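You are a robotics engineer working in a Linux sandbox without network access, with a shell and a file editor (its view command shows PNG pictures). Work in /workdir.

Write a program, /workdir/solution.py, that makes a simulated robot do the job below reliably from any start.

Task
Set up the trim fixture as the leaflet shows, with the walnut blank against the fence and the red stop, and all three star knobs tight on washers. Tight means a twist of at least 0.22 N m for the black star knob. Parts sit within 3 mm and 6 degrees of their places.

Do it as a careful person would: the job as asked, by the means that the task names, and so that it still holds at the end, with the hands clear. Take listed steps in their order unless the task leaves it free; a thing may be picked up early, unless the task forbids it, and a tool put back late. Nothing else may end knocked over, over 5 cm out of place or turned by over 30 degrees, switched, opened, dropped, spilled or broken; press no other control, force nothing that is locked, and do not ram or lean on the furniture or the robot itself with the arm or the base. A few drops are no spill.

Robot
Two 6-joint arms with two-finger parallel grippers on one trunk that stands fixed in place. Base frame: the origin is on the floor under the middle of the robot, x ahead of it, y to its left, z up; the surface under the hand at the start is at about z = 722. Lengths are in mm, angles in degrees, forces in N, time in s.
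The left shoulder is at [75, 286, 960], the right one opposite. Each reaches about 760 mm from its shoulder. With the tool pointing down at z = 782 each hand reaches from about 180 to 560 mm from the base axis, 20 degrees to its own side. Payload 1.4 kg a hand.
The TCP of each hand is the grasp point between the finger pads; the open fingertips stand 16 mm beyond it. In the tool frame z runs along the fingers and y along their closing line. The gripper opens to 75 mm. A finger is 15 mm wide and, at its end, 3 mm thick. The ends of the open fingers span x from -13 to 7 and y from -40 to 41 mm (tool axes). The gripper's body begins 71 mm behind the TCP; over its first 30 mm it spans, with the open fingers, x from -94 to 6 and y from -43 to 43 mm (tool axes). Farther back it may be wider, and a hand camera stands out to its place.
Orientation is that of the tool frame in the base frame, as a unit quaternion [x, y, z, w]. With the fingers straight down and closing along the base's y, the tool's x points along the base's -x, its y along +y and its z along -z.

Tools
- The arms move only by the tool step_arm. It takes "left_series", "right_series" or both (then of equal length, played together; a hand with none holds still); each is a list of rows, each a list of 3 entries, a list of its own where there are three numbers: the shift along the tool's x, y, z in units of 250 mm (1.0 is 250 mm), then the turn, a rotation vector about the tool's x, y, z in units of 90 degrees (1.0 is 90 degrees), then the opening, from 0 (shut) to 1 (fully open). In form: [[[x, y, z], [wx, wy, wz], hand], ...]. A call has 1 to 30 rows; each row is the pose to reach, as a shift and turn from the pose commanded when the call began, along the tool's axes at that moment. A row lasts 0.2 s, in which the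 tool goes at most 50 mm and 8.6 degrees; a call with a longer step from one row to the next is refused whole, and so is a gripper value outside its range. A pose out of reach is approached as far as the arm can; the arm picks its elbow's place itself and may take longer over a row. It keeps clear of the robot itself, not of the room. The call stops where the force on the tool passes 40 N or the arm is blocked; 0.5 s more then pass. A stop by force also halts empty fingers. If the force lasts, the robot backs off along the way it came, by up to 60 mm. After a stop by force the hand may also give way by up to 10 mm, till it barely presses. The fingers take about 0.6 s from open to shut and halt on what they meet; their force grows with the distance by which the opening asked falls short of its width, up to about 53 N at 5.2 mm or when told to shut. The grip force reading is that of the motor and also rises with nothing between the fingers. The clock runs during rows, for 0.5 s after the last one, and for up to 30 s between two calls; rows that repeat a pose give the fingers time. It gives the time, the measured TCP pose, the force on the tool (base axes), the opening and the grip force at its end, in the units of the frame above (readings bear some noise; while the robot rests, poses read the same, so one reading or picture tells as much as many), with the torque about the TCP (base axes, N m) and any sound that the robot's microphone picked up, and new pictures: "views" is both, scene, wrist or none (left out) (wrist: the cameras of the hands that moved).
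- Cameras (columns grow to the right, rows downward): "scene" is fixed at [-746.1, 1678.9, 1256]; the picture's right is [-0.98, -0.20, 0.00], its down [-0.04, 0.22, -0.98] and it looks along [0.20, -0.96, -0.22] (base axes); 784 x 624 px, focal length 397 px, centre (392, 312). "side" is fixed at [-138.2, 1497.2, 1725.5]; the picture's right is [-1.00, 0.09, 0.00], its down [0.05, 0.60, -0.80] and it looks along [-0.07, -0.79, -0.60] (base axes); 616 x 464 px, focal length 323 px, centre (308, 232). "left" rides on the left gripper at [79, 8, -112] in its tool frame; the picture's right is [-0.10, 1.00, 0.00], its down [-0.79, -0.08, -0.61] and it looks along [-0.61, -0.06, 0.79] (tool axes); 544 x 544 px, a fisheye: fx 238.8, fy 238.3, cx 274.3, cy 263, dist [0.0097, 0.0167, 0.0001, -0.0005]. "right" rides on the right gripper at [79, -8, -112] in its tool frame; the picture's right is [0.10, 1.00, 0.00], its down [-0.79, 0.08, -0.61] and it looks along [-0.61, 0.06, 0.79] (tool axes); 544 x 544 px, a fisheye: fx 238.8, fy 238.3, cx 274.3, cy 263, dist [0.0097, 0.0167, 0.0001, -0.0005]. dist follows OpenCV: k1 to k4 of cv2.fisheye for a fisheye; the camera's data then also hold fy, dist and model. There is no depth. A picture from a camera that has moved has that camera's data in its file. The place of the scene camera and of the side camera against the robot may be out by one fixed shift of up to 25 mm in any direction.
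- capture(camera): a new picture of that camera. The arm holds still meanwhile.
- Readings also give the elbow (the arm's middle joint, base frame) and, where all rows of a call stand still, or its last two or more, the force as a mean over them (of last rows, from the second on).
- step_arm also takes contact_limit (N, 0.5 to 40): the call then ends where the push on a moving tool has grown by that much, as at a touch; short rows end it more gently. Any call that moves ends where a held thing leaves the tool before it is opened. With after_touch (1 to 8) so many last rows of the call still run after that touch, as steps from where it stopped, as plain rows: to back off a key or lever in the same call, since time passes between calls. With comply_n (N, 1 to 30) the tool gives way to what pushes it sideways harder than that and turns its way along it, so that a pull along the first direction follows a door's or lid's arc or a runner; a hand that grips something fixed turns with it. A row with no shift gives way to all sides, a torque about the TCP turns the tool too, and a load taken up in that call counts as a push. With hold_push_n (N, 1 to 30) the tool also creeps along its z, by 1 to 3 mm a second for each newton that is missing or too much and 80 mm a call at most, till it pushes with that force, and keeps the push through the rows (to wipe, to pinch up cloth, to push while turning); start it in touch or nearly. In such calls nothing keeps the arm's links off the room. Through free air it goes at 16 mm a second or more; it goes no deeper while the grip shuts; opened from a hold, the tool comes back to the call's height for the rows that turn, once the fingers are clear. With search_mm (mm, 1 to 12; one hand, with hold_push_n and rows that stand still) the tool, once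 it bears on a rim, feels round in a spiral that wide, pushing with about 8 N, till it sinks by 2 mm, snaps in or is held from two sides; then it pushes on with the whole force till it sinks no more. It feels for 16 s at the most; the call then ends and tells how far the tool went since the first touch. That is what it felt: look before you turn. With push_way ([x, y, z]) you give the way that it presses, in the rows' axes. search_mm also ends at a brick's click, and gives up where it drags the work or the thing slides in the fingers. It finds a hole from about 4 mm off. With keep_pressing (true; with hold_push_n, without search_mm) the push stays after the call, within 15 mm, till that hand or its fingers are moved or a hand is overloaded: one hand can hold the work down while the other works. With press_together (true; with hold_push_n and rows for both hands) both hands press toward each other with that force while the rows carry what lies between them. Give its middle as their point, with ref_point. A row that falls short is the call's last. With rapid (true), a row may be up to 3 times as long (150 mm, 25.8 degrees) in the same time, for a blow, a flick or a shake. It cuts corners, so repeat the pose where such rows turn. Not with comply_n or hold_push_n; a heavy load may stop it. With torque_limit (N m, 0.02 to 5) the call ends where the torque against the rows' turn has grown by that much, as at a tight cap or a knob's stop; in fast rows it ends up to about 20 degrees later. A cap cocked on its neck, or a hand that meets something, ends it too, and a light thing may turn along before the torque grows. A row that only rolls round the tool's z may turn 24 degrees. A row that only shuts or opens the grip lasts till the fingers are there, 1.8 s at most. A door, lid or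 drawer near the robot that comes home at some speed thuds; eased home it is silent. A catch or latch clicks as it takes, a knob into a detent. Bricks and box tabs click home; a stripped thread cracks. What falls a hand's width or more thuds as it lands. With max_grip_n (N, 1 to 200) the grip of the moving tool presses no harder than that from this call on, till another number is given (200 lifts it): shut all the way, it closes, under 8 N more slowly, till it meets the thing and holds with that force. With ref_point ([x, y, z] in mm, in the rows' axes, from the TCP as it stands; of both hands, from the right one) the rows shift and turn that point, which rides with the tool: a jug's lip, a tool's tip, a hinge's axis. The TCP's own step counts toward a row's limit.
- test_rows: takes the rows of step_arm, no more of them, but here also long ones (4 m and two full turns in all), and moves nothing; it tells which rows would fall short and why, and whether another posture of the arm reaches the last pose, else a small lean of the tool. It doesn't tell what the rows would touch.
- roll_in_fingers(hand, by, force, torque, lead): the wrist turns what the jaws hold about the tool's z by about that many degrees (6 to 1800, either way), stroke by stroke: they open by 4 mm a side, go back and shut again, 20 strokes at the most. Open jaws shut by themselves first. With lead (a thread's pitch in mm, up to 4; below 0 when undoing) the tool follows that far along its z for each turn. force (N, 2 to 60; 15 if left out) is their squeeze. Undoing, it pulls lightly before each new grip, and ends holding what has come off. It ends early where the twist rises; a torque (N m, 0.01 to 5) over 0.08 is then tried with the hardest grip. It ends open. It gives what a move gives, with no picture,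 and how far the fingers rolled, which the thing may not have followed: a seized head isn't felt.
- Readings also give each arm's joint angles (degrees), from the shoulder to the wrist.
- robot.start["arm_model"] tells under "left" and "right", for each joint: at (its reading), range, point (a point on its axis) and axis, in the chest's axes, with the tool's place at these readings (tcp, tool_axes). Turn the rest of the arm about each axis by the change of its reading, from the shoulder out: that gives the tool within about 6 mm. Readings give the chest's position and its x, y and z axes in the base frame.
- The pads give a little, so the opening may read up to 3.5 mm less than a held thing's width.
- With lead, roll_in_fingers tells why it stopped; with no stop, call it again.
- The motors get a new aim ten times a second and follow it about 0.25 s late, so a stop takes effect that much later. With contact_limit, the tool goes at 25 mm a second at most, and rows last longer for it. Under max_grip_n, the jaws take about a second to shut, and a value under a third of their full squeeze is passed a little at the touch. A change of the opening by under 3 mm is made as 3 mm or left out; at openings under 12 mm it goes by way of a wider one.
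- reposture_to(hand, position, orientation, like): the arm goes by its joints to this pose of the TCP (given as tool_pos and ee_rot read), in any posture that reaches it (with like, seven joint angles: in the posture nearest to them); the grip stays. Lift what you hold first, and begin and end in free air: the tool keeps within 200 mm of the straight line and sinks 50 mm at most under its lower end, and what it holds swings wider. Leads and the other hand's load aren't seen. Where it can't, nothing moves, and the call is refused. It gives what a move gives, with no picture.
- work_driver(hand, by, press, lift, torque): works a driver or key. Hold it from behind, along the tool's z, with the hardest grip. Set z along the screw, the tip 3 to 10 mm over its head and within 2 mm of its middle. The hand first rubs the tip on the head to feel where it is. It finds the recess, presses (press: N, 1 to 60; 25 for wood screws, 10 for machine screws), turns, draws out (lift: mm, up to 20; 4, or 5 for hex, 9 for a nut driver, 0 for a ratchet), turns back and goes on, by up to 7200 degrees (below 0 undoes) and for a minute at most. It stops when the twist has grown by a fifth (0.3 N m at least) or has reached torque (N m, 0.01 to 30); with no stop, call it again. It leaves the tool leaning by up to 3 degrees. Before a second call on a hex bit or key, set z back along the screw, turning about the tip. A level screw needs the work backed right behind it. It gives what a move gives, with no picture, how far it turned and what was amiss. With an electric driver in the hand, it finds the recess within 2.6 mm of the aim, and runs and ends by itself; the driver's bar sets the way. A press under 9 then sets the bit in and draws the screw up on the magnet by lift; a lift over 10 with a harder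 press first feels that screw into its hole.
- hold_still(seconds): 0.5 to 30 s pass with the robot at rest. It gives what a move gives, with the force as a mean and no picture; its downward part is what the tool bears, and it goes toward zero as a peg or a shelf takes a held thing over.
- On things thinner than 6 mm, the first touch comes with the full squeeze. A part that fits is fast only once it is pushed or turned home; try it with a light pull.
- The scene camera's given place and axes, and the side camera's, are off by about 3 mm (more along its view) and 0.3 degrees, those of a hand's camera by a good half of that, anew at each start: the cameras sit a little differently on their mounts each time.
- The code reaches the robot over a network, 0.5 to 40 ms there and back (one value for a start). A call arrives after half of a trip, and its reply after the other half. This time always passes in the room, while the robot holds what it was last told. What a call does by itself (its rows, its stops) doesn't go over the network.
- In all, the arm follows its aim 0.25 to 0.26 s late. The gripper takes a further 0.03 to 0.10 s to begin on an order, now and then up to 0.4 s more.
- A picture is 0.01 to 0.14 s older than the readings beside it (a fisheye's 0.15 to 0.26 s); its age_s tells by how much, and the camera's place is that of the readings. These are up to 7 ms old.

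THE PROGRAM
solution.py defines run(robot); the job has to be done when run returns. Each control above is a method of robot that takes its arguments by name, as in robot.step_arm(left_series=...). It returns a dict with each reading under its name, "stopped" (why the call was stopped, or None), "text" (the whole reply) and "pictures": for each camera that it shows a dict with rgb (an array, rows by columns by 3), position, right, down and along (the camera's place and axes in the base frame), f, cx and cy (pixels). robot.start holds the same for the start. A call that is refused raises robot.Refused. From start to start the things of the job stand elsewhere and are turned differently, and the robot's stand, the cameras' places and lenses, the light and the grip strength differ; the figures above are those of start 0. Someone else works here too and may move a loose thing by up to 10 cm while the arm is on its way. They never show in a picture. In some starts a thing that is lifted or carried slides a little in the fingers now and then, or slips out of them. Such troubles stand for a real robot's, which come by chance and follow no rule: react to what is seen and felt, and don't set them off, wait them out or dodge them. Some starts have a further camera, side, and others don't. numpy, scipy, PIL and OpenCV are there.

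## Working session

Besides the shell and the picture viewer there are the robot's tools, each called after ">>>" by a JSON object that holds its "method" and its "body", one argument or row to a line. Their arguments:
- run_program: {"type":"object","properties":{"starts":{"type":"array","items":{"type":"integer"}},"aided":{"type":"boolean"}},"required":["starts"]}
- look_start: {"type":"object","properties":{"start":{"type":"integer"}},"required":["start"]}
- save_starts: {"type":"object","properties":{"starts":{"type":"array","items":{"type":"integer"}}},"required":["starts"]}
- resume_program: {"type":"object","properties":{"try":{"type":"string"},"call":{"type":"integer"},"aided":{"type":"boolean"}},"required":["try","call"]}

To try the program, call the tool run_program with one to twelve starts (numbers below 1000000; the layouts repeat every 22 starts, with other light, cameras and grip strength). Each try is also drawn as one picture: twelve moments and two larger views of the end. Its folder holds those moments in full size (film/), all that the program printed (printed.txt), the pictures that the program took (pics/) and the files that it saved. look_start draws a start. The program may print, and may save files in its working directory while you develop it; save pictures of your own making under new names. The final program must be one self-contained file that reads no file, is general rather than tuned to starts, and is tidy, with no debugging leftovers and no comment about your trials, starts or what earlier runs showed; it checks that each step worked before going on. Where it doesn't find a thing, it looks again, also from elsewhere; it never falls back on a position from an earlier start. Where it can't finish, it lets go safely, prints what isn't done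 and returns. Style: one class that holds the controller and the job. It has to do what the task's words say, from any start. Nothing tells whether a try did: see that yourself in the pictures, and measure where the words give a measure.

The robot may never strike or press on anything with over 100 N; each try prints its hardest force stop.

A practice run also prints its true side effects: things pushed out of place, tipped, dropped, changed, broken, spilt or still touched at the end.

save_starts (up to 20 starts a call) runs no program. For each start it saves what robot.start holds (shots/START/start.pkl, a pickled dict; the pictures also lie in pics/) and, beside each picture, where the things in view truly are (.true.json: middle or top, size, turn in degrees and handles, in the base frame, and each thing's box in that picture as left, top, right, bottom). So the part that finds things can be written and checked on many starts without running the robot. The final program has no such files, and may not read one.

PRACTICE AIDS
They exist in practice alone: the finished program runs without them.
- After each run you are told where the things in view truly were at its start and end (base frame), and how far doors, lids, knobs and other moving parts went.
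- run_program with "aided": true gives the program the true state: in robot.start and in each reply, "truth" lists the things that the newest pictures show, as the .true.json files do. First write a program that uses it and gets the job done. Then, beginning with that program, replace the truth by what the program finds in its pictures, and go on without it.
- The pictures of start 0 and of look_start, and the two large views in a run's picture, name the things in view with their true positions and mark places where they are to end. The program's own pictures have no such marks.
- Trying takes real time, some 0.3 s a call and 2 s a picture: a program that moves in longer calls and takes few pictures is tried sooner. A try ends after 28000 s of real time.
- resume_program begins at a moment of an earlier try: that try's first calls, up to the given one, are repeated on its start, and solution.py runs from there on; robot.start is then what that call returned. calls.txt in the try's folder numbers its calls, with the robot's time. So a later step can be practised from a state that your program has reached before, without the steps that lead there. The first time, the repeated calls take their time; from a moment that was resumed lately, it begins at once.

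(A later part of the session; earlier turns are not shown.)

```bash
cd /workdir; cat src/00_head.py src/10_init.py src/45_find.py
```

```text
"""Sets up the trim fixture with two soft arms, guided by their hand cameras.

Lengths are in mm, angles in degrees and poses are 4 x 4 matrices. All planning is done in the
frame of the parts board: its origin lies on the table under the board's middle, x points away
from the robot and z up. Where the board stands, and how far each arm is from its readings, is
learnt from the pictures while the job goes on.
"""
from types import SimpleNamespace as Record

import cv2
import numpy as np
from scipy.optimize import linprog
from scipy.spatial import ConvexHull
from scipy.spatial.transform import Rotation

X, Y, Z = np.eye(3)
DOWN = np.diag([-1.0, 1.0, -1.0])


def unit(v):
    return v / (np.linalg.norm(v, axis=-1, keepdims=True) + 1e-12)


def turn(vector):
    """Rotation matrices for rotation vectors."""
    vector = np.asarray(vector, float)
    flat = Rotation.from_rotvec(vector.reshape(-1, 3), degrees=True).as_matrix()
    return flat.reshape(vector.shape[:-1] + (3, 3))


def frame(place=(0, 0, 0), rotation=np.eye(3)):
    place, rotation = np.asarray(place, float), np.asarray(rotation, float)
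    pose = np.zeros(np.broadcast_shapes(place.shape[:-1], rotation.shape[:-2]) + (4, 4))
    pose[..., :3, :3], pose[..., :3, 3], pose[..., 3, 3] = rotation, place, 1
    return pose


def carry(pose, points):
    """Points of a frame, as seen from outside it."""
    points = np.asarray(points, float)
    origin = pose[..., :3, 3] if points.ndim == 1 else pose[..., None, :3, 3]
    return points @ np.swapaxes(pose[..., :3, :3], -1, -2) + origin


def nudge(pose, step):
    """The pose shifted by step[:3] and turned about its own origin by step[3:]."""
    step = np.asarray(step, float)
    return frame(pose[..., :3, 3] + step[..., :3], turn(step[..., 3:]) @ pose[..., :3, :3])


def between(start, goal):
    """The step that nudges one pose into another."""
    rotation = goal[..., :3, :3] @ np.swapaxes(start[..., :3, :3], -1, -2)
    vector = Rotation.from_matrix(rotation.reshape(-1, 3, 3)).as_rotvec(degrees=True)
    shift = goal[..., :3, 3] - start[..., :3, 3]
    return np.concatenate([shift, vector.reshape(shift.shape)], -1)


def raised(pose, height):
    return frame((0, 0, height)) @ pose


def swung(pose, pivot, vector):
    """The pose turned about a point, by each of these rotation vectors."""
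    return frame(pivot, turn(vector)) @ frame(-pivot) @ pose


def spread(*deviations):
    """The covariance of independent errors."""
    return np.diag(np.hstack(deviations).astype(float) ** 2)


def oblong(x0, x1, y0, y1):
    return np.array([(x0, y0), (x1, y0), (x1, y1), (x0, y1)], float)


def circle(radius, middle=(0, 0), count=24):
    angle = np.arange(count) * 2 * np.pi / count
    return np.c_[np.cos(angle), np.sin(angle)] * np.reshape(radius, (-1, 1)) + middle


def extruded(outline, low, high):
    return np.vstack([np.c_[outline, np.full(len(outline), z)] for z in (low, high)])


def convex(points):
    hull = ConvexHull(points)
    return Record(corners=hull.points[hull.vertices], planes=np.unique(hull.equations.round(6), axis=0))


def shape(prisms, holes=(), pieces=None, **more):
    """A body of upright prisms (outline, low, high) with holes (x, y, radius) and convex pieces."""
    pieces = [convex(extruded(*prism)) for prism in pieces or prisms]
    corners = np.vstack([piece.corners for piece in pieces])
    return Record(prisms=prisms, holes=holes, pieces=pieces, corners=corners,
                  radius=np.linalg.norm(corners, axis=1).max(), **more)


def bar(length, width, height, **more):
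    cuts = np.linspace(-length / 2, length / 2, 5)
    sides, ends = (-width / 2, width / 2), (-height / 2, height / 2)
    return shape([(oblong(cuts[0], cuts[-1], *sides), *ends)],
                 pieces=[(oblong(a, b, *sides), *ends) for a, b in zip(cuts, cuts[1:])], **more)


TABLE_HEIGHT = 722.0
BOARD_TOP, PLATE_TOP, STUD_TOP = 12.0, 28.9, 61.5
PIN_HOLES = [(12.7, 100.1), (12.7, -100.1)]
STUDS = [(-59.4, 80.2), (-59.4, -9.9), (-51.4, -112.2)]
STAR = circle(17.25 + 2.75 * np.cos(np.arange(48) * np.pi / 4), count=48)
COMB = np.array([(-75, 3.5), (62, 3.5), (75, 29.5), (-62, 29.5)])
SHAPES = {
    'board': shape([(oblong(-160, 160, -400, 400), 0, BOARD_TOP)]),
    'plate': shape([(oblong(-104.6, 35, -150, 150), BOARD_TOP, PLATE_TOP)], [(*at, 5.3) for at in PIN_HOLES]),
    'stud': shape([(circle(4), PLATE_TOP, STUD_TOP - 1)]),
    'pin block': shape([(oblong(-13.7, 13.7, -35.7, 35.7), BOARD_TOP, 26)]),
    'washer rail': shape([(oblong(-74.8, 74.8, -4, 4), BOARD_TOP, 20)]),
    'pin': shape([(circle(5), -24.6, 24.6)], mass=0.033),
    'fence': bar(280, 30, 30, holes=[(100, 0, 5.3), (-100, 0, 5.3)], mass=0.17),
    'stop': shape([(oblong(-21.75, 21.75, -34.75, 34.75), -7.8, 7.8)], [(0, -13, 4.4)], mass=0.05),
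    'blank': bar(220, 12, 20, mass=0.035),
    'featherboard': shape([(np.vstack([oblong(-75, 75, -29.5, 3.5)[:3], COMB[[1, 2, 3, 0]]]), -8, 8)],
                          [(45, -14.6, 4.6), (-45, -14.6, 4.6)],
                          [(oblong(-75, 75, -29.5, 3.5), -8, 8), (COMB, -8, 8)], mass=0.12),
    'washer': shape([(circle(12), -1.5, 1.5)], [(0, 0, 4.5)], mass=0.009),
    'knob': shape([(circle(9.5), -12, -1), (STAR, -1, 12)], [(0, 0, 4)],
                  [(circle(9.5), -12, -1), (STAR[4::8], -1, 12)]
                  + [(STAR[(np.r_[-3:4, 21:28] + first) % 48], -1, 12) for first in (0, 8, 16)], mass=0.025),
}
FIXED = [('board', (0, 0)), ('plate', (0, 0)), ('pin block', (-85, -345)), ('washer rail', (-30, -262))]
FIXED += [('stud', at) for at in STUDS]

COUNTS = {'featherboard': 1, 'stop': 1, 'fence': 1, 'blank': 1, 'knob': 3, 'pin': 2, 'washer': 3}
PIN_SEATS = [frame((*at, 42)) for at in PIN_HOLES]
SEATS = {'pin': PIN_SEATS,
         'fence': [frame((12.7, 0.5, PLATE_TOP + 15), turn(90 * Z))],
         'stop': [frame((-38.4, -112.2, PLATE_TOP + 8), turn(-90 * Z))],
         'blank': [frame((-8.3, 19.8, PLATE_TOP + 10), turn(90 * Z))],
         'featherboard': [frame((-45.1, 35.2, PLATE_TOP + 8), turn(-90 * Z))],
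         'washer': [frame((*at, PLATE_TOP + 17.5)) for at in STUDS],
         'knob': [frame((*at, PLATE_TOP + 31)) for at in STUDS]}
BESIDE_FENCE = frame((-11, 9, 0))
HOLDERS = {'pin': [frame((-85, y, 37)) for y in (-323, -367)] + PIN_SEATS,
           'washer': [frame((x, -262, 21.5)) for x in (-85, -30, 25)]}
LEAST_LIKENESS = {'featherboard': 0.25, 'stop': 0.25, 'fence': 0.2, 'blank': 0.2, 'knob': 0.18, 'pin': 0.18,
                  'washer': 0.33}

TABLE = np.array([(-390, -515), (260, 650)])
LEAFLET_FOOT = 172
LEAFLET = [np.array([(LEAFLET_FOOT + z / 1.45, y + side, z) for z in (0, 60, 280) for side in (0, 40)])
           for y in range(-220, 220, 40)]
SHELF = extruded(oblong(-90, 175, -440, 440), 800, 865)
RELIEF_MIDDLE = np.array([450, 700])


def resting(kind, *tilts):
    """The poses in which a part lies on the level z = 0 after these turns."""
    rotations = turn(np.array(tilts, float))
    return [frame((0, 0, -(SHAPES[kind].corners @ rotation[2]).min()), rotation) for rotation in rotations]


ROUND = ('pin', 'washer', 'knob')
HALF_TURNS = turn(180 * np.vstack([np.zeros(3), Y, X, Z]))
ROUND_TURNS = (turn(np.arange(0, 180, 15)[:, None] * Z)[:, None] @ HALF_TURNS).reshape(-1, 3, 3)
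EQUAL_TURNS = {'pin': ROUND_TURNS, 'washer': ROUND_TURNS, 'knob': turn(np.arange(0, 360, 60)[:, None] * Z),
               'fence': HALF_TURNS, 'blank': HALF_TURNS, 'stop': HALF_TURNS[:2], 'featherboard': HALF_TURNS[:1]}
RESTS = {'pin': resting('pin', 0 * X, 90 * Y), 'washer': resting('washer', 0 * X),
         'knob': resting('knob', 0 * X, 53 * X, 90 * X, 180 * X), 'fence': resting('fence', 0 * X, 90 * X),
         'blank': resting('blank', 0 * X, 90 * X), 'stop': resting('stop', 0 * X, 90 * Y),
         'featherboard': resting('featherboard', 0 * X)}
USUAL_REST = {kind: rests[int(kind == 'pin')] for kind, rests in RESTS.items()}

# Grips: the turn of the closing line from the part's y, the width, the point held, and a cost.
GRIPS = {'pin': [(0, 10, (0, 0, 15), 0)],
         'washer': [(0, 24, (0, 0, 0), 0)],
         'knob': [(0, 35, (0, 0, 5.5), 0), (90, 40, (0, 0, 5.5), 0.5)],
         'fence': [(0, 30, (x, 0, 2), (x / 35) ** 2) for x in range(-60, 61, 15)],
         'blank': [(0, 12, (x, 0, 1), (x / 60) ** 2) for x in range(-80, 81, 20)],
         'stop': [(90, 44, (0, y, 2), (y / 24) ** 2) for y in range(-24, 25, 12)]
         + [(0, 70, (x, 0, 2), 3 + (x / 12) ** 2) for x in (-12, 0, 12)],
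         'featherboard': [(0, 59, (x, 0, 2), (x / 30) ** 2) for x in range(-45, 46, 15)]}
# Where on the pads that point may lie: tool x and z, and a cost.
PADS = {'pin': [(-1, 5, 0)], 'washer': [(0, 11.5, 0), (0, 14.3, 1), (4, 14.5, 1.5), (-5, 14.5, 1.5)],
        'knob': [(-0.5, 9, 0), (0, 12.5, 0.7)], 'fence': [(-2, 3, 0)], 'blank': [(-1, 8, 0)],
        'stop': [(-0.5, 9, 0), (0, 11, 0.3)], 'featherboard': [(-0.5, 9, 0), (0, 11, 0.3)]}

# Colours, as soft bounds on sums of log(R/B), log(R/G) and log brightness, all against the board's grey,
# and of log brightness against what lies around.
TINTS = {'stop': [((0, 1, 0, 0), 0.42, 9, 0.1), ((-0.6, 1, 0, 0), 0.05, 9, 0.05)],
         'featherboard': [((1, 0, 0, 0), 0.8, 9, 0.15), ((-0.09, 1, 0, 0), -9, 0.165, 0.025)],
         'fence': [((1, 0, 0, 0), 0.26, 1.1, 0.22), ((-0.36, 1, 0, 0), -9, 0.085, 0.025),
                   ((1.5, 0, 1, 0), -0.1, 9, 0.2)],
         'blank': [((0, 1, 0, 0), 0.08, 0.6, 0.04), ((-0.36, 1, 0, 0), 0.075, 0.25, 0.025),
                   ((1.2, 0, 1, 0), -9, 0.6, 0.1)],
         'pin': [((1, 0, 0, 0), 0.8, 9, 0.1), ((-0.09, 1, 0, 0), 0.09, 0.45, 0.03), ((0, 0, 1, 0), -1.3, 9, 0.2)],
         'knob': [((0, 0, 0, 1), -9, -0.45, 0.25), ((1, 0, 0, 0), -9, 0.4, 0.1)]}

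# How a part goes on: its heights over the seat where it enters and where it is let go,
# and how many mm a degree of its turn matters.
FITS = {'pin': (12, 0, 0.02), 'fence': (38, 2, 1.8), 'stop': (33, 2, 0.5), 'blank': (0, 0, 0.7),
        'featherboard': (33, 19, 0.9), 'washer': (17, 5, 0.02), 'knob': (14, 7.4, 0.02)}
LEANS = {'fence': np.arange(6)}
HOLE_PLAY = 0.8
JAW_ROOM = 6
PITCH = 1.25
TIGHT = 0.5
CARRY_COST = 3
LEAN_COST = 2.3
RELAY_COST = {'pin': 6}

# Cuts through a finger, from its tip back: tool z, the span in x, and the span in y from its pad.
FINGER = [(16, -8, 7, 0, 3), (-12, -36, 8, 0, 5), (-55, -84, 11, 0, 23), (-71, -95, 11, 0, 24)]
HAND = [(oblong(-94, 8, -44, 44), -101, -68), (circle(30, (-44, 0), 12), -215, -101),
        (oblong(-150, -70, -32, 32), -220, -150)]
CAMERA_BODY = carry(frame((79, 0, -112), turn(-38 * Y)), extruded(oblong(-15, 15, -24, 24), -28, 2))

JOINTS = [0, 1, 3, 4, 5, 6]
STIFFNESS = np.radians([80, 80, 80, 10, 10, 10])
SHOULDER = np.eye(6)[1]
LEAST_BEND = 22
FRICTION = np.array([0.45, 1.4, 0.8, 0.85, 0.8, 0.75])
PULSE_START = np.array([0.62, 1.8, 1.05, 0.95, 1.0, 0.88])
PULSE_GAIN = np.array([0.8, 0.9, 0.9, 0.65, 0.7, 0.75])
PULSE_EFFORT = np.array([0.2, 0.35, 0.35, 0.02, 0.02, 0.02])
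JOINT_SETS = np.arange(1, 64)[:, None] >> np.arange(6) & 1

# An arm's hidden errors, where they lie in its estimate, and how large they may be.
OFFSET, SAG, SCALE, STAND, MOUNT, LOCAL = (slice(start, start + 6) for start in range(0, 36, 6))
LOCAL_ERROR = spread([0.8] * 3, [0.25] * 3)
HIDDEN_ERROR = spread([2.0] * 6, [0, 0.15, 0.25, 0.6, 0.6, 0.6], [0.5] * 6, [25, 25, 6, 0.4, 0.4, 2],
                      [1.3] * 3, [0.15] * 3, np.sqrt(np.diag(LOCAL_ERROR)))
BOARD_SLIP = spread([0] * 18, [15, 25, 0, 0, 0, 2.5], [0] * 12)


class Mishap(Exception):
    """A step did not go as it should."""


class TrimFixture:
    """The controller of both arms and the job that they do."""

    def __init__(self, robot):
        self.robot = robot
        self.reply = robot.start
        self.random = np.random.default_rng(0)
        self.arms = [self.new_arm(name) for name in ('left', 'right')]
        self.fixed = [self.new_thing(kind, frame((*at, 0))) for kind, at in FIXED]
        self.parts = []
        self.failures = []
        self.hand_clouds = {}

    def new_arm(self, name):
        start = self.robot.start
        model = start['arm_model'][name]
        chest = frame(start['chest position'], np.transpose(start['chest axes']))
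        home = frame(model['tcp'], Rotation.from_matrix(np.transpose(model['tool_axes'])).as_matrix())
        arm = Record(name=name, side=1 if name == 'left' else -1, home=chest @ home,
                     at=np.array(model['at'])[JOINTS], limits=np.array(model['range'])[JOINTS].T,
                     points=carry(chest, np.array(model['point'])[JOINTS]),
                     axes=unit(np.array(model['axis'])[JOINTS] @ chest[:3, :3].T),
                     stand=frame(), hidden=np.zeros(36), doubt=HIDDEN_ERROR.copy(),
                     pulse=np.tile(PULSE_START, (2, 1)), opening=75.0, held=None)
        self.read(arm)
        arm.seen_at = arm.joints
        arm.aim = self.forward(arm, arm.joints).pose
        picture = start['pictures'][name]
        axes = np.transpose([picture['right'], picture['down'], picture['along']])
        arm.mount = np.linalg.inv(arm.aim) @ frame(picture['position'], Rotation.from_matrix(axes).as_matrix())
        return arm

    @staticmethod
    def new_thing(kind, pose):
        return Record(kind=kind, shape=SHAPES[kind], pose=pose, placed=False, tries=0)

    # Finding parts

    def loose(self):
        return [part for part in self.parts if not part.placed]

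    def sightings(self, kind, views, middle, reach):
        """Poses in which the pictures, laid out on the table, look like this kind of part; the best first."""
        cell = 1.5 if kind in ('pin', 'washer') else 3
        low, high = np.maximum(TABLE[0], middle[:2] - reach), np.minimum(TABLE[1], middle[:2] + reach)
        grid = np.stack(np.meshgrid(*map(np.arange, low, high, (cell, cell)), indexing='ij'), -1)
        ground = self.height_at(self.relief(0, self.loose()), grid)
        points = np.dstack([grid, ground + USUAL_REST[kind][2, 3] * (2 if kind == 'washer' else 1)])
        known = [carry(part.pose, piece.corners) for part in self.parts for piece in part.shape.pieces
                 if not (part.placed and part.kind in ('stop', 'featherboard'))]
        looks = weights = 0
        for view in views:
            clear = (view.free & ~self.cover(view, known + LEAFLET, 3)).astype(np.float32)
            pixels, sight = self.project(view, points), view.pose[:3, 3] - points
            weight = self.sample(clear, pixels) * (250 * sight[..., 2] / (sight ** 2).sum(-1)) ** 3
            looks = looks + weight * (2 * self.sample(self.tint(view, kind), pixels) - 1)
            weights = weights + weight
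        looks = (looks / (weights + 0.01)).astype(np.float32)
        found = []
        for pose, template in self.templates(kind, cell):
            match = cv2.filter2D(looks, -1, template, borderType=cv2.BORDER_CONSTANT) * (ground < 50)
            peaks = (match == cv2.dilate(match, np.ones((9, 9), np.uint8))) & (match > 0.4)
            found += [(match[at], frame((*grid[at], ground[at])) @ pose) for at in zip(*np.nonzero(peaks))]
        kept = []
        for _, pose in sorted(found, key=lambda pair: -pair[0]):
            if all(np.linalg.norm(pose[:2, 3] - other[:2, 3]) > 18 for other in kept):
                kept.append(pose)
        return kept

    @staticmethod
    def templates(kind, cell):
        """A part's resting poses, each with a picture from above that is positive on it and negative round it."""
        size = int((SHAPES[kind].radius + 14) / cell)
        grid = np.stack(np.meshgrid(*[np.arange(-size, size + 1) * cell] * 2, indexing='ij'), -1)
        yaws = [0] if kind in ('knob', 'washer') else np.arange(0, 180, 4 if SHAPES[kind].radius > 100 else 10)
        for yaw in yaws:
            pose = frame(rotation=turn(yaw * Z)) @ USUAL_REST[kind]
            planes = ConvexHull(carry(pose, SHAPES[kind].corners)[:, :2]).equations
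            beyond = (grid @ planes[:, :2].T + planes[:, 2]).max(-1)
            if kind == 'washer':
                on = (np.abs(beyond) < 0.9) | (np.abs(beyond + 7.6) < 0.9)
                off = (np.abs(beyond + 3.8) < 1.2) | (np.abs(beyond - 6) < 1.5)
            else:
                on, off = beyond < -2 * (kind == 'knob'), (beyond > cell) & (beyond < 4 * cell)
            yield pose, (on / on.sum() - off / off.sum()).astype(np.float32)

    def guesses(self, kind, sighting):
        """The poses that a sighting may stand for."""
        place = sighting[:3, 3] - USUAL_REST[kind][2, 3] * Z
        if kind == 'knob':
            ground = self.height_at(self.relief(0, self.loose()), place[:2] + circle(9, count=8))
            return [frame((*place[:2], level), turn(yaw * Z)) @ rest for level in np.unique(ground)
                    for rest in RESTS[kind] for yaw in ((0, 30) if abs(rest[2, 2]) > 0.99 else range(0, 360, 30))]
        yaw = np.degrees(np.arctan2(-sighting[0, 1], sighting[1, 1]))
        halves = (0, 180) if kind in ('stop', 'featherboard') else (0,)
        shifts = np.arange(-36, 37, 12) if kind in ('fence', 'blank') else (0,)
        return [frame(place, turn((yaw + half) * Z)) @ frame(shift * X) @ rest
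                for rest in RESTS[kind] for half in halves for shift in shifts]

    def likeness(self, part, views, fit):
        """How well a fitted part explains the pictures, from 0 to 1: by all its edges, by those that
        fix it in its least certain direction, and by its colour."""
        if not fit or fit.count < 8:
            return 0
        ways = unit(fit.edges.slope[:, :3]) @ part.pose[:3, :2]
        agreement = self.agreement(fit.edges, fit.step, 0.8).max(1)
        weakest = (agreement @ ways ** 2 / (fit.edges.share @ ways ** 2 + 2)).min()
        likeness = (fit.merit / (fit.count + 5) + weakest) / 2
        if part.kind in TINTS:
            pieces = [carry(part.pose, piece.corners) for piece in part.shape.pieces]
            inside, near = (np.hstack([self.tint(view, part.kind)[self.cover(view, pieces, margin) & view.free]
                                       for view in views]) for margin in (0, 6))
            outside = (near.sum() - inside.sum()) / (len(near) - len(inside) + 1)
            likeness *= np.clip(0.4 + inside.sum() / (len(inside) + 1) - outside, 0, 1)
        return likeness

    def propped(self, part, ground):
        """The pose in which a part comes to lie when it is lowered onto uneven ground."""
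        offsets = self.body(part) @ part.pose[:3, :3].T
        needed = self.height_at(ground, offsets + part.pose[:3, 3]) - offsets[:, 2]
        height, along, across = linprog([1, 0, 0], -np.c_[np.ones(len(offsets)), offsets[:, :2]], -needed,
                                        bounds=[(None, None), (-0.4, 0.4), (-0.4, 0.4)]).x
        return nudge(part.pose, (0, 0, height - part.pose[2, 3], *np.degrees((across, -along, 0))))

    def examine(self, kind, poses, views, shift=4):
        """The part of this kind that fits the pictures best, starting from each of these poses."""
        place = poses[0][:3, 3]
        views = [view for view in views if self.sample(view.free.astype(np.float32), self.project(view, place[None]))]
        views = sorted(views, key=lambda view: np.sum((view.pose[:3, 3] - place) ** 2) / view.pose[2, 3])[:3]
        ground = self.relief(0, self.loose())
        best = Record(likeness=0)
        for pose in poses if views else ():
            starts = [(pose, 0)]
            if kind == 'pin':
                starts += [(pose, 1)] * int(pose[2, 2] > 0.9)
            elif np.ptp(self.height_at(ground, carry(pose, SHAPES[kind].corners))) > 5:
                starts += [(pose, 1), (self.propped(self.new_thing(kind, pose), ground), 1)]
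            for start, leaning in starts:
                part = self.new_thing(kind, start)
                spin = min(10, 350 / part.shape.radius)
                fit = self.refine(part, views, self.pose_doubt(part, shift, 0.4 + 2 * leaning, 0.5 + 5 * leaning, spin))
                unusual = leaning + (kind == 'fence' and abs(pose[2, 2]) < 0.5)
                part.likeness = self.likeness(part, views, fit) * (0.7 if kind == 'pin' else 0.88) ** unusual
                best = max(best, part, key=lambda thing: thing.likeness)
        return best

    def find(self, kind, views, count=1, middle=np.zeros(3), reach=700):
        """Up to so many parts of this kind that the pictures show near a place and that are not yet known."""
        if not views:
            return []
        choices = [self.guesses(kind, pose) for pose in self.sightings(kind, views, middle, reach)[:count + 2]]
        choices += [[pose] for pose in HOLDERS.get(kind, ()) if np.abs(pose[:2, 3] - middle[:2]).max() < reach]
        found = []
        for part in sorted((self.examine(kind, poses, views) for poses in choices), key=lambda part: -part.likeness):
            if part.likeness > LEAST_LIKENESS[kind] and len(found) < count and not any(
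                    other.kind == kind and np.linalg.norm((other.pose - part.pose)[:2, 3]) < 20
                    for other in self.parts + found):
                found.append(part)
        return found

    def close_views(self, place):
        """Pictures of a place from two sides, by the nearer hand."""
        for arm in sorted(self.arms, key=lambda arm: np.linalg.norm(self.base(arm) - place)):
            views = [self.look_at(arm, place, 200, 15, swing) for swing in (-25, 25)]
            views = [view for view in views if view and view.located]
            if views:
                return views
        return []

    def fetch(self, kind, goal):
        """A loose part of this kind, freshly seen: where it was last, or else anywhere on the table."""
        places, tries = [holder[:3, 3] for holder in HOLDERS.get(kind, ())[:1]], 0
        known = [part for part in self.loose() if part.kind == kind]
        if known:
            last = min(known, key=lambda part: np.linalg.norm((part.pose - goal)[:3, 3]) + 400 * part.tries)
            places, tries = [last.pose[:3, 3] * (1, 1, 0) + 25 * Z] + places, last.tries
            self.parts = [part for part in self.parts if part is not last]
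        places = places or [goal[:3, 3]]
        others = np.stack(np.meshgrid((-270, -80, 90), np.arange(-440, 441, 220), [BOARD_TOP]), -1).reshape(-1, 3)
        for at in places + sorted(others, key=lambda other: np.linalg.norm(other - places[0])):
            missing = COUNTS[kind] - sum(part.kind == kind for part in self.parts)
            found = self.find(kind, self.close_views(at), missing, at, 150 + SHAPES[kind].radius)
            self.note('fetch', kind, at, [(round(part.likeness, 2), part.pose[:3, 3].round(1).tolist()) for part in found])
            if found:
                self.parts += found
                part = min(found, key=lambda part: np.linalg.norm(part.pose[:3, 3] - at))
                part.tries = tries
                return part
        raise Mishap(f'no loose {kind} is to be seen')
```

```bash
cd /workdir; cat src/40_vision.py src/60_handle.py
```

```text
    # Pictures

    @staticmethod
    def project(view, points):
        local = (points - view.pose[:3, 3]) @ view.pose[:3, :3]
        across = np.hypot(local[..., 0], local[..., 1]) + 1e-9
        angle = np.minimum(np.arctan2(across, local[..., 2]), 1.8)
        radius = angle * np.polyval(view.lens, angle ** 2)
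        return local[..., :2] * (radius / across)[..., None] * view.focal + view.centre

    @staticmethod
    def sample(image, pixels):
        grid = pixels.reshape(len(pixels), -1, 2).astype(np.float32)
        values = cv2.remap(image, grid, None, cv2.INTER_LINEAR, borderMode=cv2.BORDER_CONSTANT)
        return values.reshape(pixels.shape[:-1] + image.shape[2:])

    def cover(self, view, pieces, margin=0):
        """The pixels that these convex clouds of points cover."""
        mask = np.zeros(view.image.shape[:2], np.uint8)
        for piece in pieces:
            outline = cv2.convexHull((self.project(view, piece) * 16).astype(np.int32))
            cv2.fillConvexPoly(mask, outline, 1, shift=4)
        return cv2.dilate(mask, np.ones((2 * margin + 1,) * 2, np.uint8)) > 0

    @staticmethod
    def finger_pieces(width):
        pieces = []
        for side in (1, -1):
            cuts = [np.c_[oblong(x0, x1, y0, y1) + (0, width / 2), np.full(4, z)] * (1, side, 1)
                    for z, x0, x1, y0, y1 in FINGER]
            pieces += [np.vstack(pair) for pair in zip(cuts, cuts[1:])]
        return pieces

    def new_view(self, arm, picture):
        """A picture of a hand camera, with the pixels that the hand itself leaves free."""
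        view = Record(arm=arm, pose=self.camera(arm), lens=np.r_[picture['dist'][::-1], 1], tints={},
                      focal=np.array([picture['f'], picture['fy']]), centre=np.array([picture['cx'], picture['cy']]),
                      image=cv2.GaussianBlur(picture['rgb'].astype(np.float32), (0, 0), 0.6))
        rows, columns = np.indices(view.image.shape[:2])
        inside = np.hypot(columns - view.centre[0], rows - view.centre[1]) < 1.09 * view.focal[0]
        carriage = oblong(-95, 11, -arm.width / 2 - 24, max(44, arm.width / 2 + 24)) * (1, arm.side)
        hand = self.finger_pieces(arm.width) + [extruded(*prism) for prism in HAND + [(carriage, -72, -63)]]
        view.free = inside & ~self.cover(view, [carry(self.tool(arm), piece) for piece in hand], 4)
        return view

    def tint(self, view, kind):
        """How much each pixel has the colour of this kind of part, from 0 to 1."""
        if not view.tints:
            grid = np.stack(np.meshgrid(np.arange(-150, 151, 10), np.arange(-390, 391, 10), [BOARD_TOP]), -1)
            grid = grid.reshape(-1, 3)
            pixels = self.project(view, grid[~self.hidden_by(self.fixed[1], view.pose[:3, 3], grid, 3)])
            colours = self.sample(view.image, pixels)[self.sample(view.free.astype(np.float32), pixels) > 0.99]
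            grey = np.median(colours, 0) if len(colours) > 20 else np.full(3, 120.0)
            red, green, blue = np.moveaxis(np.log((view.image + 2) / (grey + 2)), -1, 0).astype(np.float32)
            bright = np.maximum(red, blue)
            around = cv2.morphologyEx(cv2.blur(bright, (5, 5)), cv2.MORPH_CLOSE, np.ones((65, 65), np.uint8))
            view.tints[None] = np.dstack([red - blue, red - green, bright, bright - around.clip(-0.6, 0.1)])
            slope = np.hypot(*np.gradient(green))
            view.tints['washer'] = slope ** 2 / (slope ** 2 + 0.035 ** 2)
        if kind not in view.tints:
            tint = 1
            for weights, low, high, soft in TINTS[kind]:
                value = view.tints[None] @ np.float32(weights)
                tint = tint * np.clip(0.5 + np.minimum(value - low, high - value) / (2 * soft), 0, 1)
            view.tints[kind] = tint
        return view.tints[kind]

    # Edges

    @staticmethod
    def edges(thing, eye):
        """Short lengths of the edges that face the eye: middles, ways, and kinds.

        Kind 1 is part of the outline and 2 the rim of a hole; both have their inside on the left.
        """
        eye = carry(np.linalg.inv(thing.pose), eye)
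        runs = []
        for outline, low, high in thing.shape.prisms:
            ahead = np.roll(outline, -1, 0)
            way = unit(ahead - outline)
            front = ((eye[:2] - outline) * way[:, ::-1] * (1, -1)).sum(1) > 0
            for level, sense, facing in ((high, 1, eye[2] > high), (low, -1, eye[2] < low)):
                ends = [np.c_[points, np.full(len(points), level)][front | facing] for points in (outline, ahead)]
                runs.append((*ends[::sense if facing else -sense], (front != facing)[front | facing]))
            before = np.roll(front, 1)
            sharp = (way * np.roll(way, 1, 0)).sum(1) < 0.6
            shown = (front != before) | (front & sharp & (len(outline) < 12))
            heights = np.where(before[shown, None], (low, high), (high, low)).T
            runs.append((*(np.c_[outline[shown], z] for z in heights), (front != before)[shown]))
        top, bottom = thing.shape.corners[:, 2].max(), thing.shape.corners[:, 2].min()
        for x, y, radius in thing.shape.holes:
            rim = np.c_[circle(radius, (x, y), 16), np.full(16, top if eye[2] > top else bottom)]
            runs.append((rim, np.roll(rim, -1 if eye[2] > top else 1, 0), np.full(16, 2)))
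        starts, ends, kinds = (np.concatenate(column) for column in zip(*runs))
        counts = np.maximum(1, np.linalg.norm(ends - starts, axis=1) // (2.9 + thing.shape.radius / 200)).astype(int)
        run = np.repeat(np.arange(len(counts)), counts)
        ways = (ends - starts)[run] / counts[run, None]
        middles = starts[run] + ways * (np.arange(len(run)) - (np.cumsum(counts) - counts)[run] + 0.5)[:, None]
        return carry(thing.pose, middles), ways @ thing.pose[:3, :3].T, kinds[run]

    @staticmethod
    def hidden_by(thing, eye, points, margin):
        """Which points lie behind or within the thing, made thicker by the margin."""
        back = np.linalg.inv(thing.pose)
        eye, points = carry(back, eye), carry(back, points)
        hidden = np.zeros(len(points), bool)
        near = np.linalg.norm(np.cross(unit(points - eye), eye), axis=1) < thing.shape.radius + 2
        for piece in thing.shape.pieces if near.any() else ():
            normals = piece.planes[:, :3]
            rate = (points[near] - eye) @ normals.T
            cross = (margin - piece.planes[:, 3] - normals @ eye) / np.where(np.abs(rate) < 1e-9, 1e-9, rate)
            hidden[near] |= np.where(rate < 0, cross, 0).max(1) < np.where(rate >= 0, cross, 1).min(1).clip(max=1)
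        return hidden

    def probe(self, view, things, pivot, doubt):
        """Seeks the visible edges of these things in the picture, each across its own way."""
        eye = view.pose[:3, 3]
        found = [self.edges(thing, eye) for thing in things]
        names = np.repeat([thing.kind for thing in things], [len(points) for points, _, _ in found])
        points, ways, kinds = (np.concatenate(column) for column in zip(*found))
        free = view.free.astype(np.float32)
        shown = (self.sample(free, self.project(view, points)) > 0.5) & ((names != 'board') | (points[:, 2] > 11))
        for other in self.fixed + self.parts + things[:1]:
            loose = all(other is not thing for thing in things + self.fixed)
            margin = 1.0 if loose and things[0] is self.fixed[0] else -0.3
            shown[shown] = ~self.hidden_by(other, eye, points[shown], margin) if shown.any() else False
        if not shown.any():
            return None
        points, ways, kinds, names = points[shown], ways[shown], kinds[shown], names[shown]
        pixels = self.project(view, points)
        along = (self.project(view, points + ways / 100) - pixels) * 100
        share = np.minimum(1, np.linalg.norm(along, axis=1) / 4)
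        along = unit(along)
        across = along[:, ::-1] * (-1, 1)
        slope = ((self.project(view, points + np.eye(3)[:, None] / 100) - pixels) * across).sum(-1).T * 100
        slope = np.c_[slope, np.radians(np.cross(points - pivot, slope))]
        reach = int(np.clip(2.5 * np.percentile(np.sqrt((slope @ doubt * slope).sum(1)), 80), 4, 60))
        offsets = np.arange(-reach - 2.0, reach + 3)
        line = pixels[:, None] + across[:, None] * offsets[:, None]
        colour = sum(self.sample(view.image, line + side * along[:, None]) for side in (-1.3, 0, 1.3)) / 3
        change = (colour[:, 2:] - colour[:, :-2]) / 2
        strength = np.sqrt((change ** 2).mean(-1) + 3 * change.var(-1))
        outward_lighter = ((kinds == 2) & (names != 'washer')) | ((kinds == 1) & (names == 'stud'))
        strength[outward_lighter] = change[outward_lighter].mean(-1)
        strength[names == 'board'] = change[names == 'board'] @ (0.8, 0, -0.8)
        strength = np.maximum(strength, 0) * (self.sample(free, line[:, 1:-1]) > 0.99)
        before, here, after = strength[:, :-2], strength[:, 1:-1], strength[:, 2:]
        peaks = (here > before) & (here >= after) & (before > 0) & (after > 0)
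        contrast = peaks * here / (colour[:, 2:-2].mean(-1) + 25)
        weight = contrast ** 2 / (contrast ** 2 + 0.03 ** 2) * (contrast > 0.01)
        if things[0].kind in TINTS:
            tint = self.sample(self.tint(view, things[0].kind), line)
            inner, outer = tint[:, :-4], tint[:, 4:]
            weight *= np.where(kinds[:, None] == 1, 0.15 + 0.85 * inner * (1 - 0.7 * outer), 0.7)
        best = np.argsort(-weight * (1 + contrast), 1)[:, :4]
        shift = offsets[2:-2] + np.clip((before - after) / 2 / np.minimum(before - 2 * here + after, -1e-9), -0.5, 0.5)
        return Record(shift=np.take_along_axis(shift, best, 1), weight=np.take_along_axis(weight, best, 1),
                      share=share, slope=slope, reach=np.full(len(share), reach))

    @staticmethod
    def agreement(edges, steps, blur):
        misfit = edges.shift - (steps @ edges.slope.T)[..., None]
        return edges.weight * edges.share[:, None] / (1 + (misfit / blur) ** 2) ** 2

    def descend(self, edges, step, mean, sureness, blurs):
        """Robust least squares from one first guess: the step, its information, and its merit."""
        rows = np.arange(len(edges.share))
        for blur in blurs:
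            agreement = self.agreement(edges, step, blur)
            best = agreement.argmax(1)
            weighted = edges.slope.T * agreement[rows, best] / 0.8 ** 2
            information = weighted @ edges.slope
            step = np.linalg.solve(information + sureness, weighted @ edges.shift[rows, best] + sureness @ mean)
        merit = self.agreement(edges, step, blurs[-1]).max(1).sum()
        return Record(step=step, information=information, merit=merit, count=edges.share.sum(), edges=edges,
                      rank=merit - (step - mean) @ sureness @ (step - mean) / 2)

    def align(self, views, things, pivot, doubt):
        """Finds the motion about the pivot that lays the things' edges on those in the pictures."""
        sureness, moved, fit = np.linalg.inv(doubt), frame(pivot), None
        for _ in range(4):
            back = frame(pivot) @ np.linalg.inv(moved)
            probes = [self.probe(Record(**{**vars(view), 'pose': back @ view.pose}), things, pivot, doubt)
                      for view in views]
            probes = [vars(probe) for probe in probes if probe]
            if not probes:
                return None
            edges = Record(**{key: np.concatenate([probe[key] for probe in probes]) for key in probes[0]})
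            mean, reach = between(frame(pivot), back @ frame(pivot)), edges.reach.max()
            if reach > 5:
                guesses = self.random.multivariate_normal(np.zeros(6), doubt, 20 * reach + 100)
                guesses[0] = 0
                few = Record(**{key: value[::1 + len(value) // 300] for key, value in vars(edges).items()})
                order = np.argsort(-self.agreement(few, guesses, reach / 5).max(-1).sum(-1))[:10]
                fits = [self.descend(edges, guess, mean, sureness, np.geomspace(reach * 0.3, 1.5, 8))
                        for guess in guesses[order]]
                fit = max(fits, key=lambda candidate: candidate.rank)
            else:
                fit = self.descend(edges, np.zeros(6), mean, sureness, [2, 1.5, 1, 1, 0.8, 0.8])
            moved = moved @ frame(fit.step[:3], turn(fit.step[3:]))
            doubt = doubt / 9
            if reach <= 5 and np.abs(edges.slope @ fit.step).max() < 0.7:
                break
        fit.motion = moved @ np.linalg.inv(frame(pivot))
        return fit

    def locate(self, view):
        """Finds the camera by the board's edges, and learns the arm's errors from that."""
        arm = view.arm
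        slope = self.camera_slope(arm)
        fit = self.align([view], self.fixed, view.pose[:3, 3], slope @ arm.doubt @ slope.T)
        if fit and fit.merit < 0.33 * fit.count:
            wider = arm.doubt + BOARD_SLIP
            second = self.align([view], self.fixed, view.pose[:3, 3], slope @ wider @ slope.T)
            if second and second.merit > 1.3 * fit.merit + 10:
                fit, arm.doubt = second, wider
        view.located = bool(fit) and fit.merit > max(25, 0.15 * fit.count)
        if view.located:
            expected = slope @ arm.doubt @ slope.T
            found = np.linalg.inv(fit.motion) @ view.pose
            noise = np.linalg.inv(fit.information + 1e-6 * np.eye(6)) * 2
            gain = arm.doubt @ slope.T @ np.linalg.inv(expected)
            for _ in range(2):
                arm.hidden = arm.hidden + gain @ between(self.camera(arm), found)
            arm.doubt = arm.doubt - arm.doubt @ slope.T @ np.linalg.solve(expected + noise, slope @ arm.doubt)
            view.pose = found
        return fit

    def find_board(self, views):
        """Seeks the grey board on the wooden table; the pose found is in the views' own frame."""
        cell = 6
        xs, ys = np.arange(150, 960, cell), np.arange(-900, 901, cell)
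        grid = np.stack(np.meshgrid(xs, ys, [TABLE_HEIGHT + BOARD_TOP], indexing='ij'), -1)[:, :, 0]
        greyness = 0
        for view in views:
            pixels = self.project(view, grid)
            colour = self.sample(view.image, pixels)
            warmth = (colour[..., 0] - colour[..., 2]) / (colour[..., 0] + colour[..., 2] + 20)
            light = colour.mean(-1) * (self.sample(view.free.astype(np.float32), pixels) > 0.99)
            usable = light > 0.4 * np.percentile(light, 95)
            low, high = np.percentile(warmth[usable], (5, 60))
            greyness = greyness + np.clip(((low + high) / 2 - warmth) / (high - low) * 3, -1, 1) * usable
        offsets = np.stack(np.meshgrid(*[np.arange(-80, 81) * cell] * 2, [0], indexing='ij'), -1)[:, :, 0]
        found = []
        for yaw in range(-45, 46, 3):
            beyond = (np.abs(offsets @ turn(yaw * Z)) - (160, 400, 100)).max(-1)
            template = np.select([beyond < -50, beyond < 0, beyond < 50], [0.3, 1, -1]).astype(np.float32)
            match = cv2.filter2D(greyness.astype(np.float32), -1, template, borderType=cv2.BORDER_CONSTANT)
            row, column = np.unravel_index(match.argmax(), match.shape)
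            found.append((match.max(), xs[row], ys[column], yaw))
        _, x, y, yaw = max(found)
        return frame((x, y, TABLE_HEIGHT), turn(yaw * Z))

    def refine(self, part, views, doubt):
        """Fits a part's pose to its edges in the pictures."""
        fit = self.align(views, [part], part.pose[:3, 3], doubt)
        if fit:
            part.pose = fit.motion @ part.pose
        return fit

    # Handling

    def park(self, arm):
        """Takes an arm up to its own side, out of the other's way."""
        pose = frame(arm.points[0] * (1, 1, 0) + (260, 130 * arm.side, TABLE_HEIGHT + 250), DOWN)
        goal = self.inverse(arm, self.stand(arm) @ pose)[0]
        if np.abs(goal - arm.joints).max() > 6:
            self.travel(arm, goal)

    def use(self, arm):
        for other in self.arms:
            if other is not arm:
                self.park(other)

    def look_at(self, arm, point, distance=190, lean=20, swing=0):
        joints = self.viewpoint(arm, np.asarray(point, float), distance, lean, swing)
        if joints is None:
            return None
        self.use(arm)
        self.travel(arm, joints)
        return self.look(arm)

    def go_over(self, arm, tool, height):
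        """Travels to a place above a tool pose, or as near to that as the arm reaches."""
        self.use(arm)
        joints = self.inverse(arm, tool)[0]
        above = self.line(arm, raised(tool, height), tool, joints)[-1]
        state = self.state(arm, above)
        above[1] += (tool[2, 3] + height - state.pose[2, 3]) / state.jacobian[2, 1]
        self.travel(arm, above)

    def rise(self, arm, height, speed=15):
        goal = raised(self.tool(arm), height)
        path = self.line(arm, goal)
        state = self.state(arm, path[-1])
        last = path[-1] + SHOULDER * (goal[2, 3] - state.pose[2, 3]) / state.jacobian[2, 1]
        self.follow(arm, ([*path, last], speed))
```

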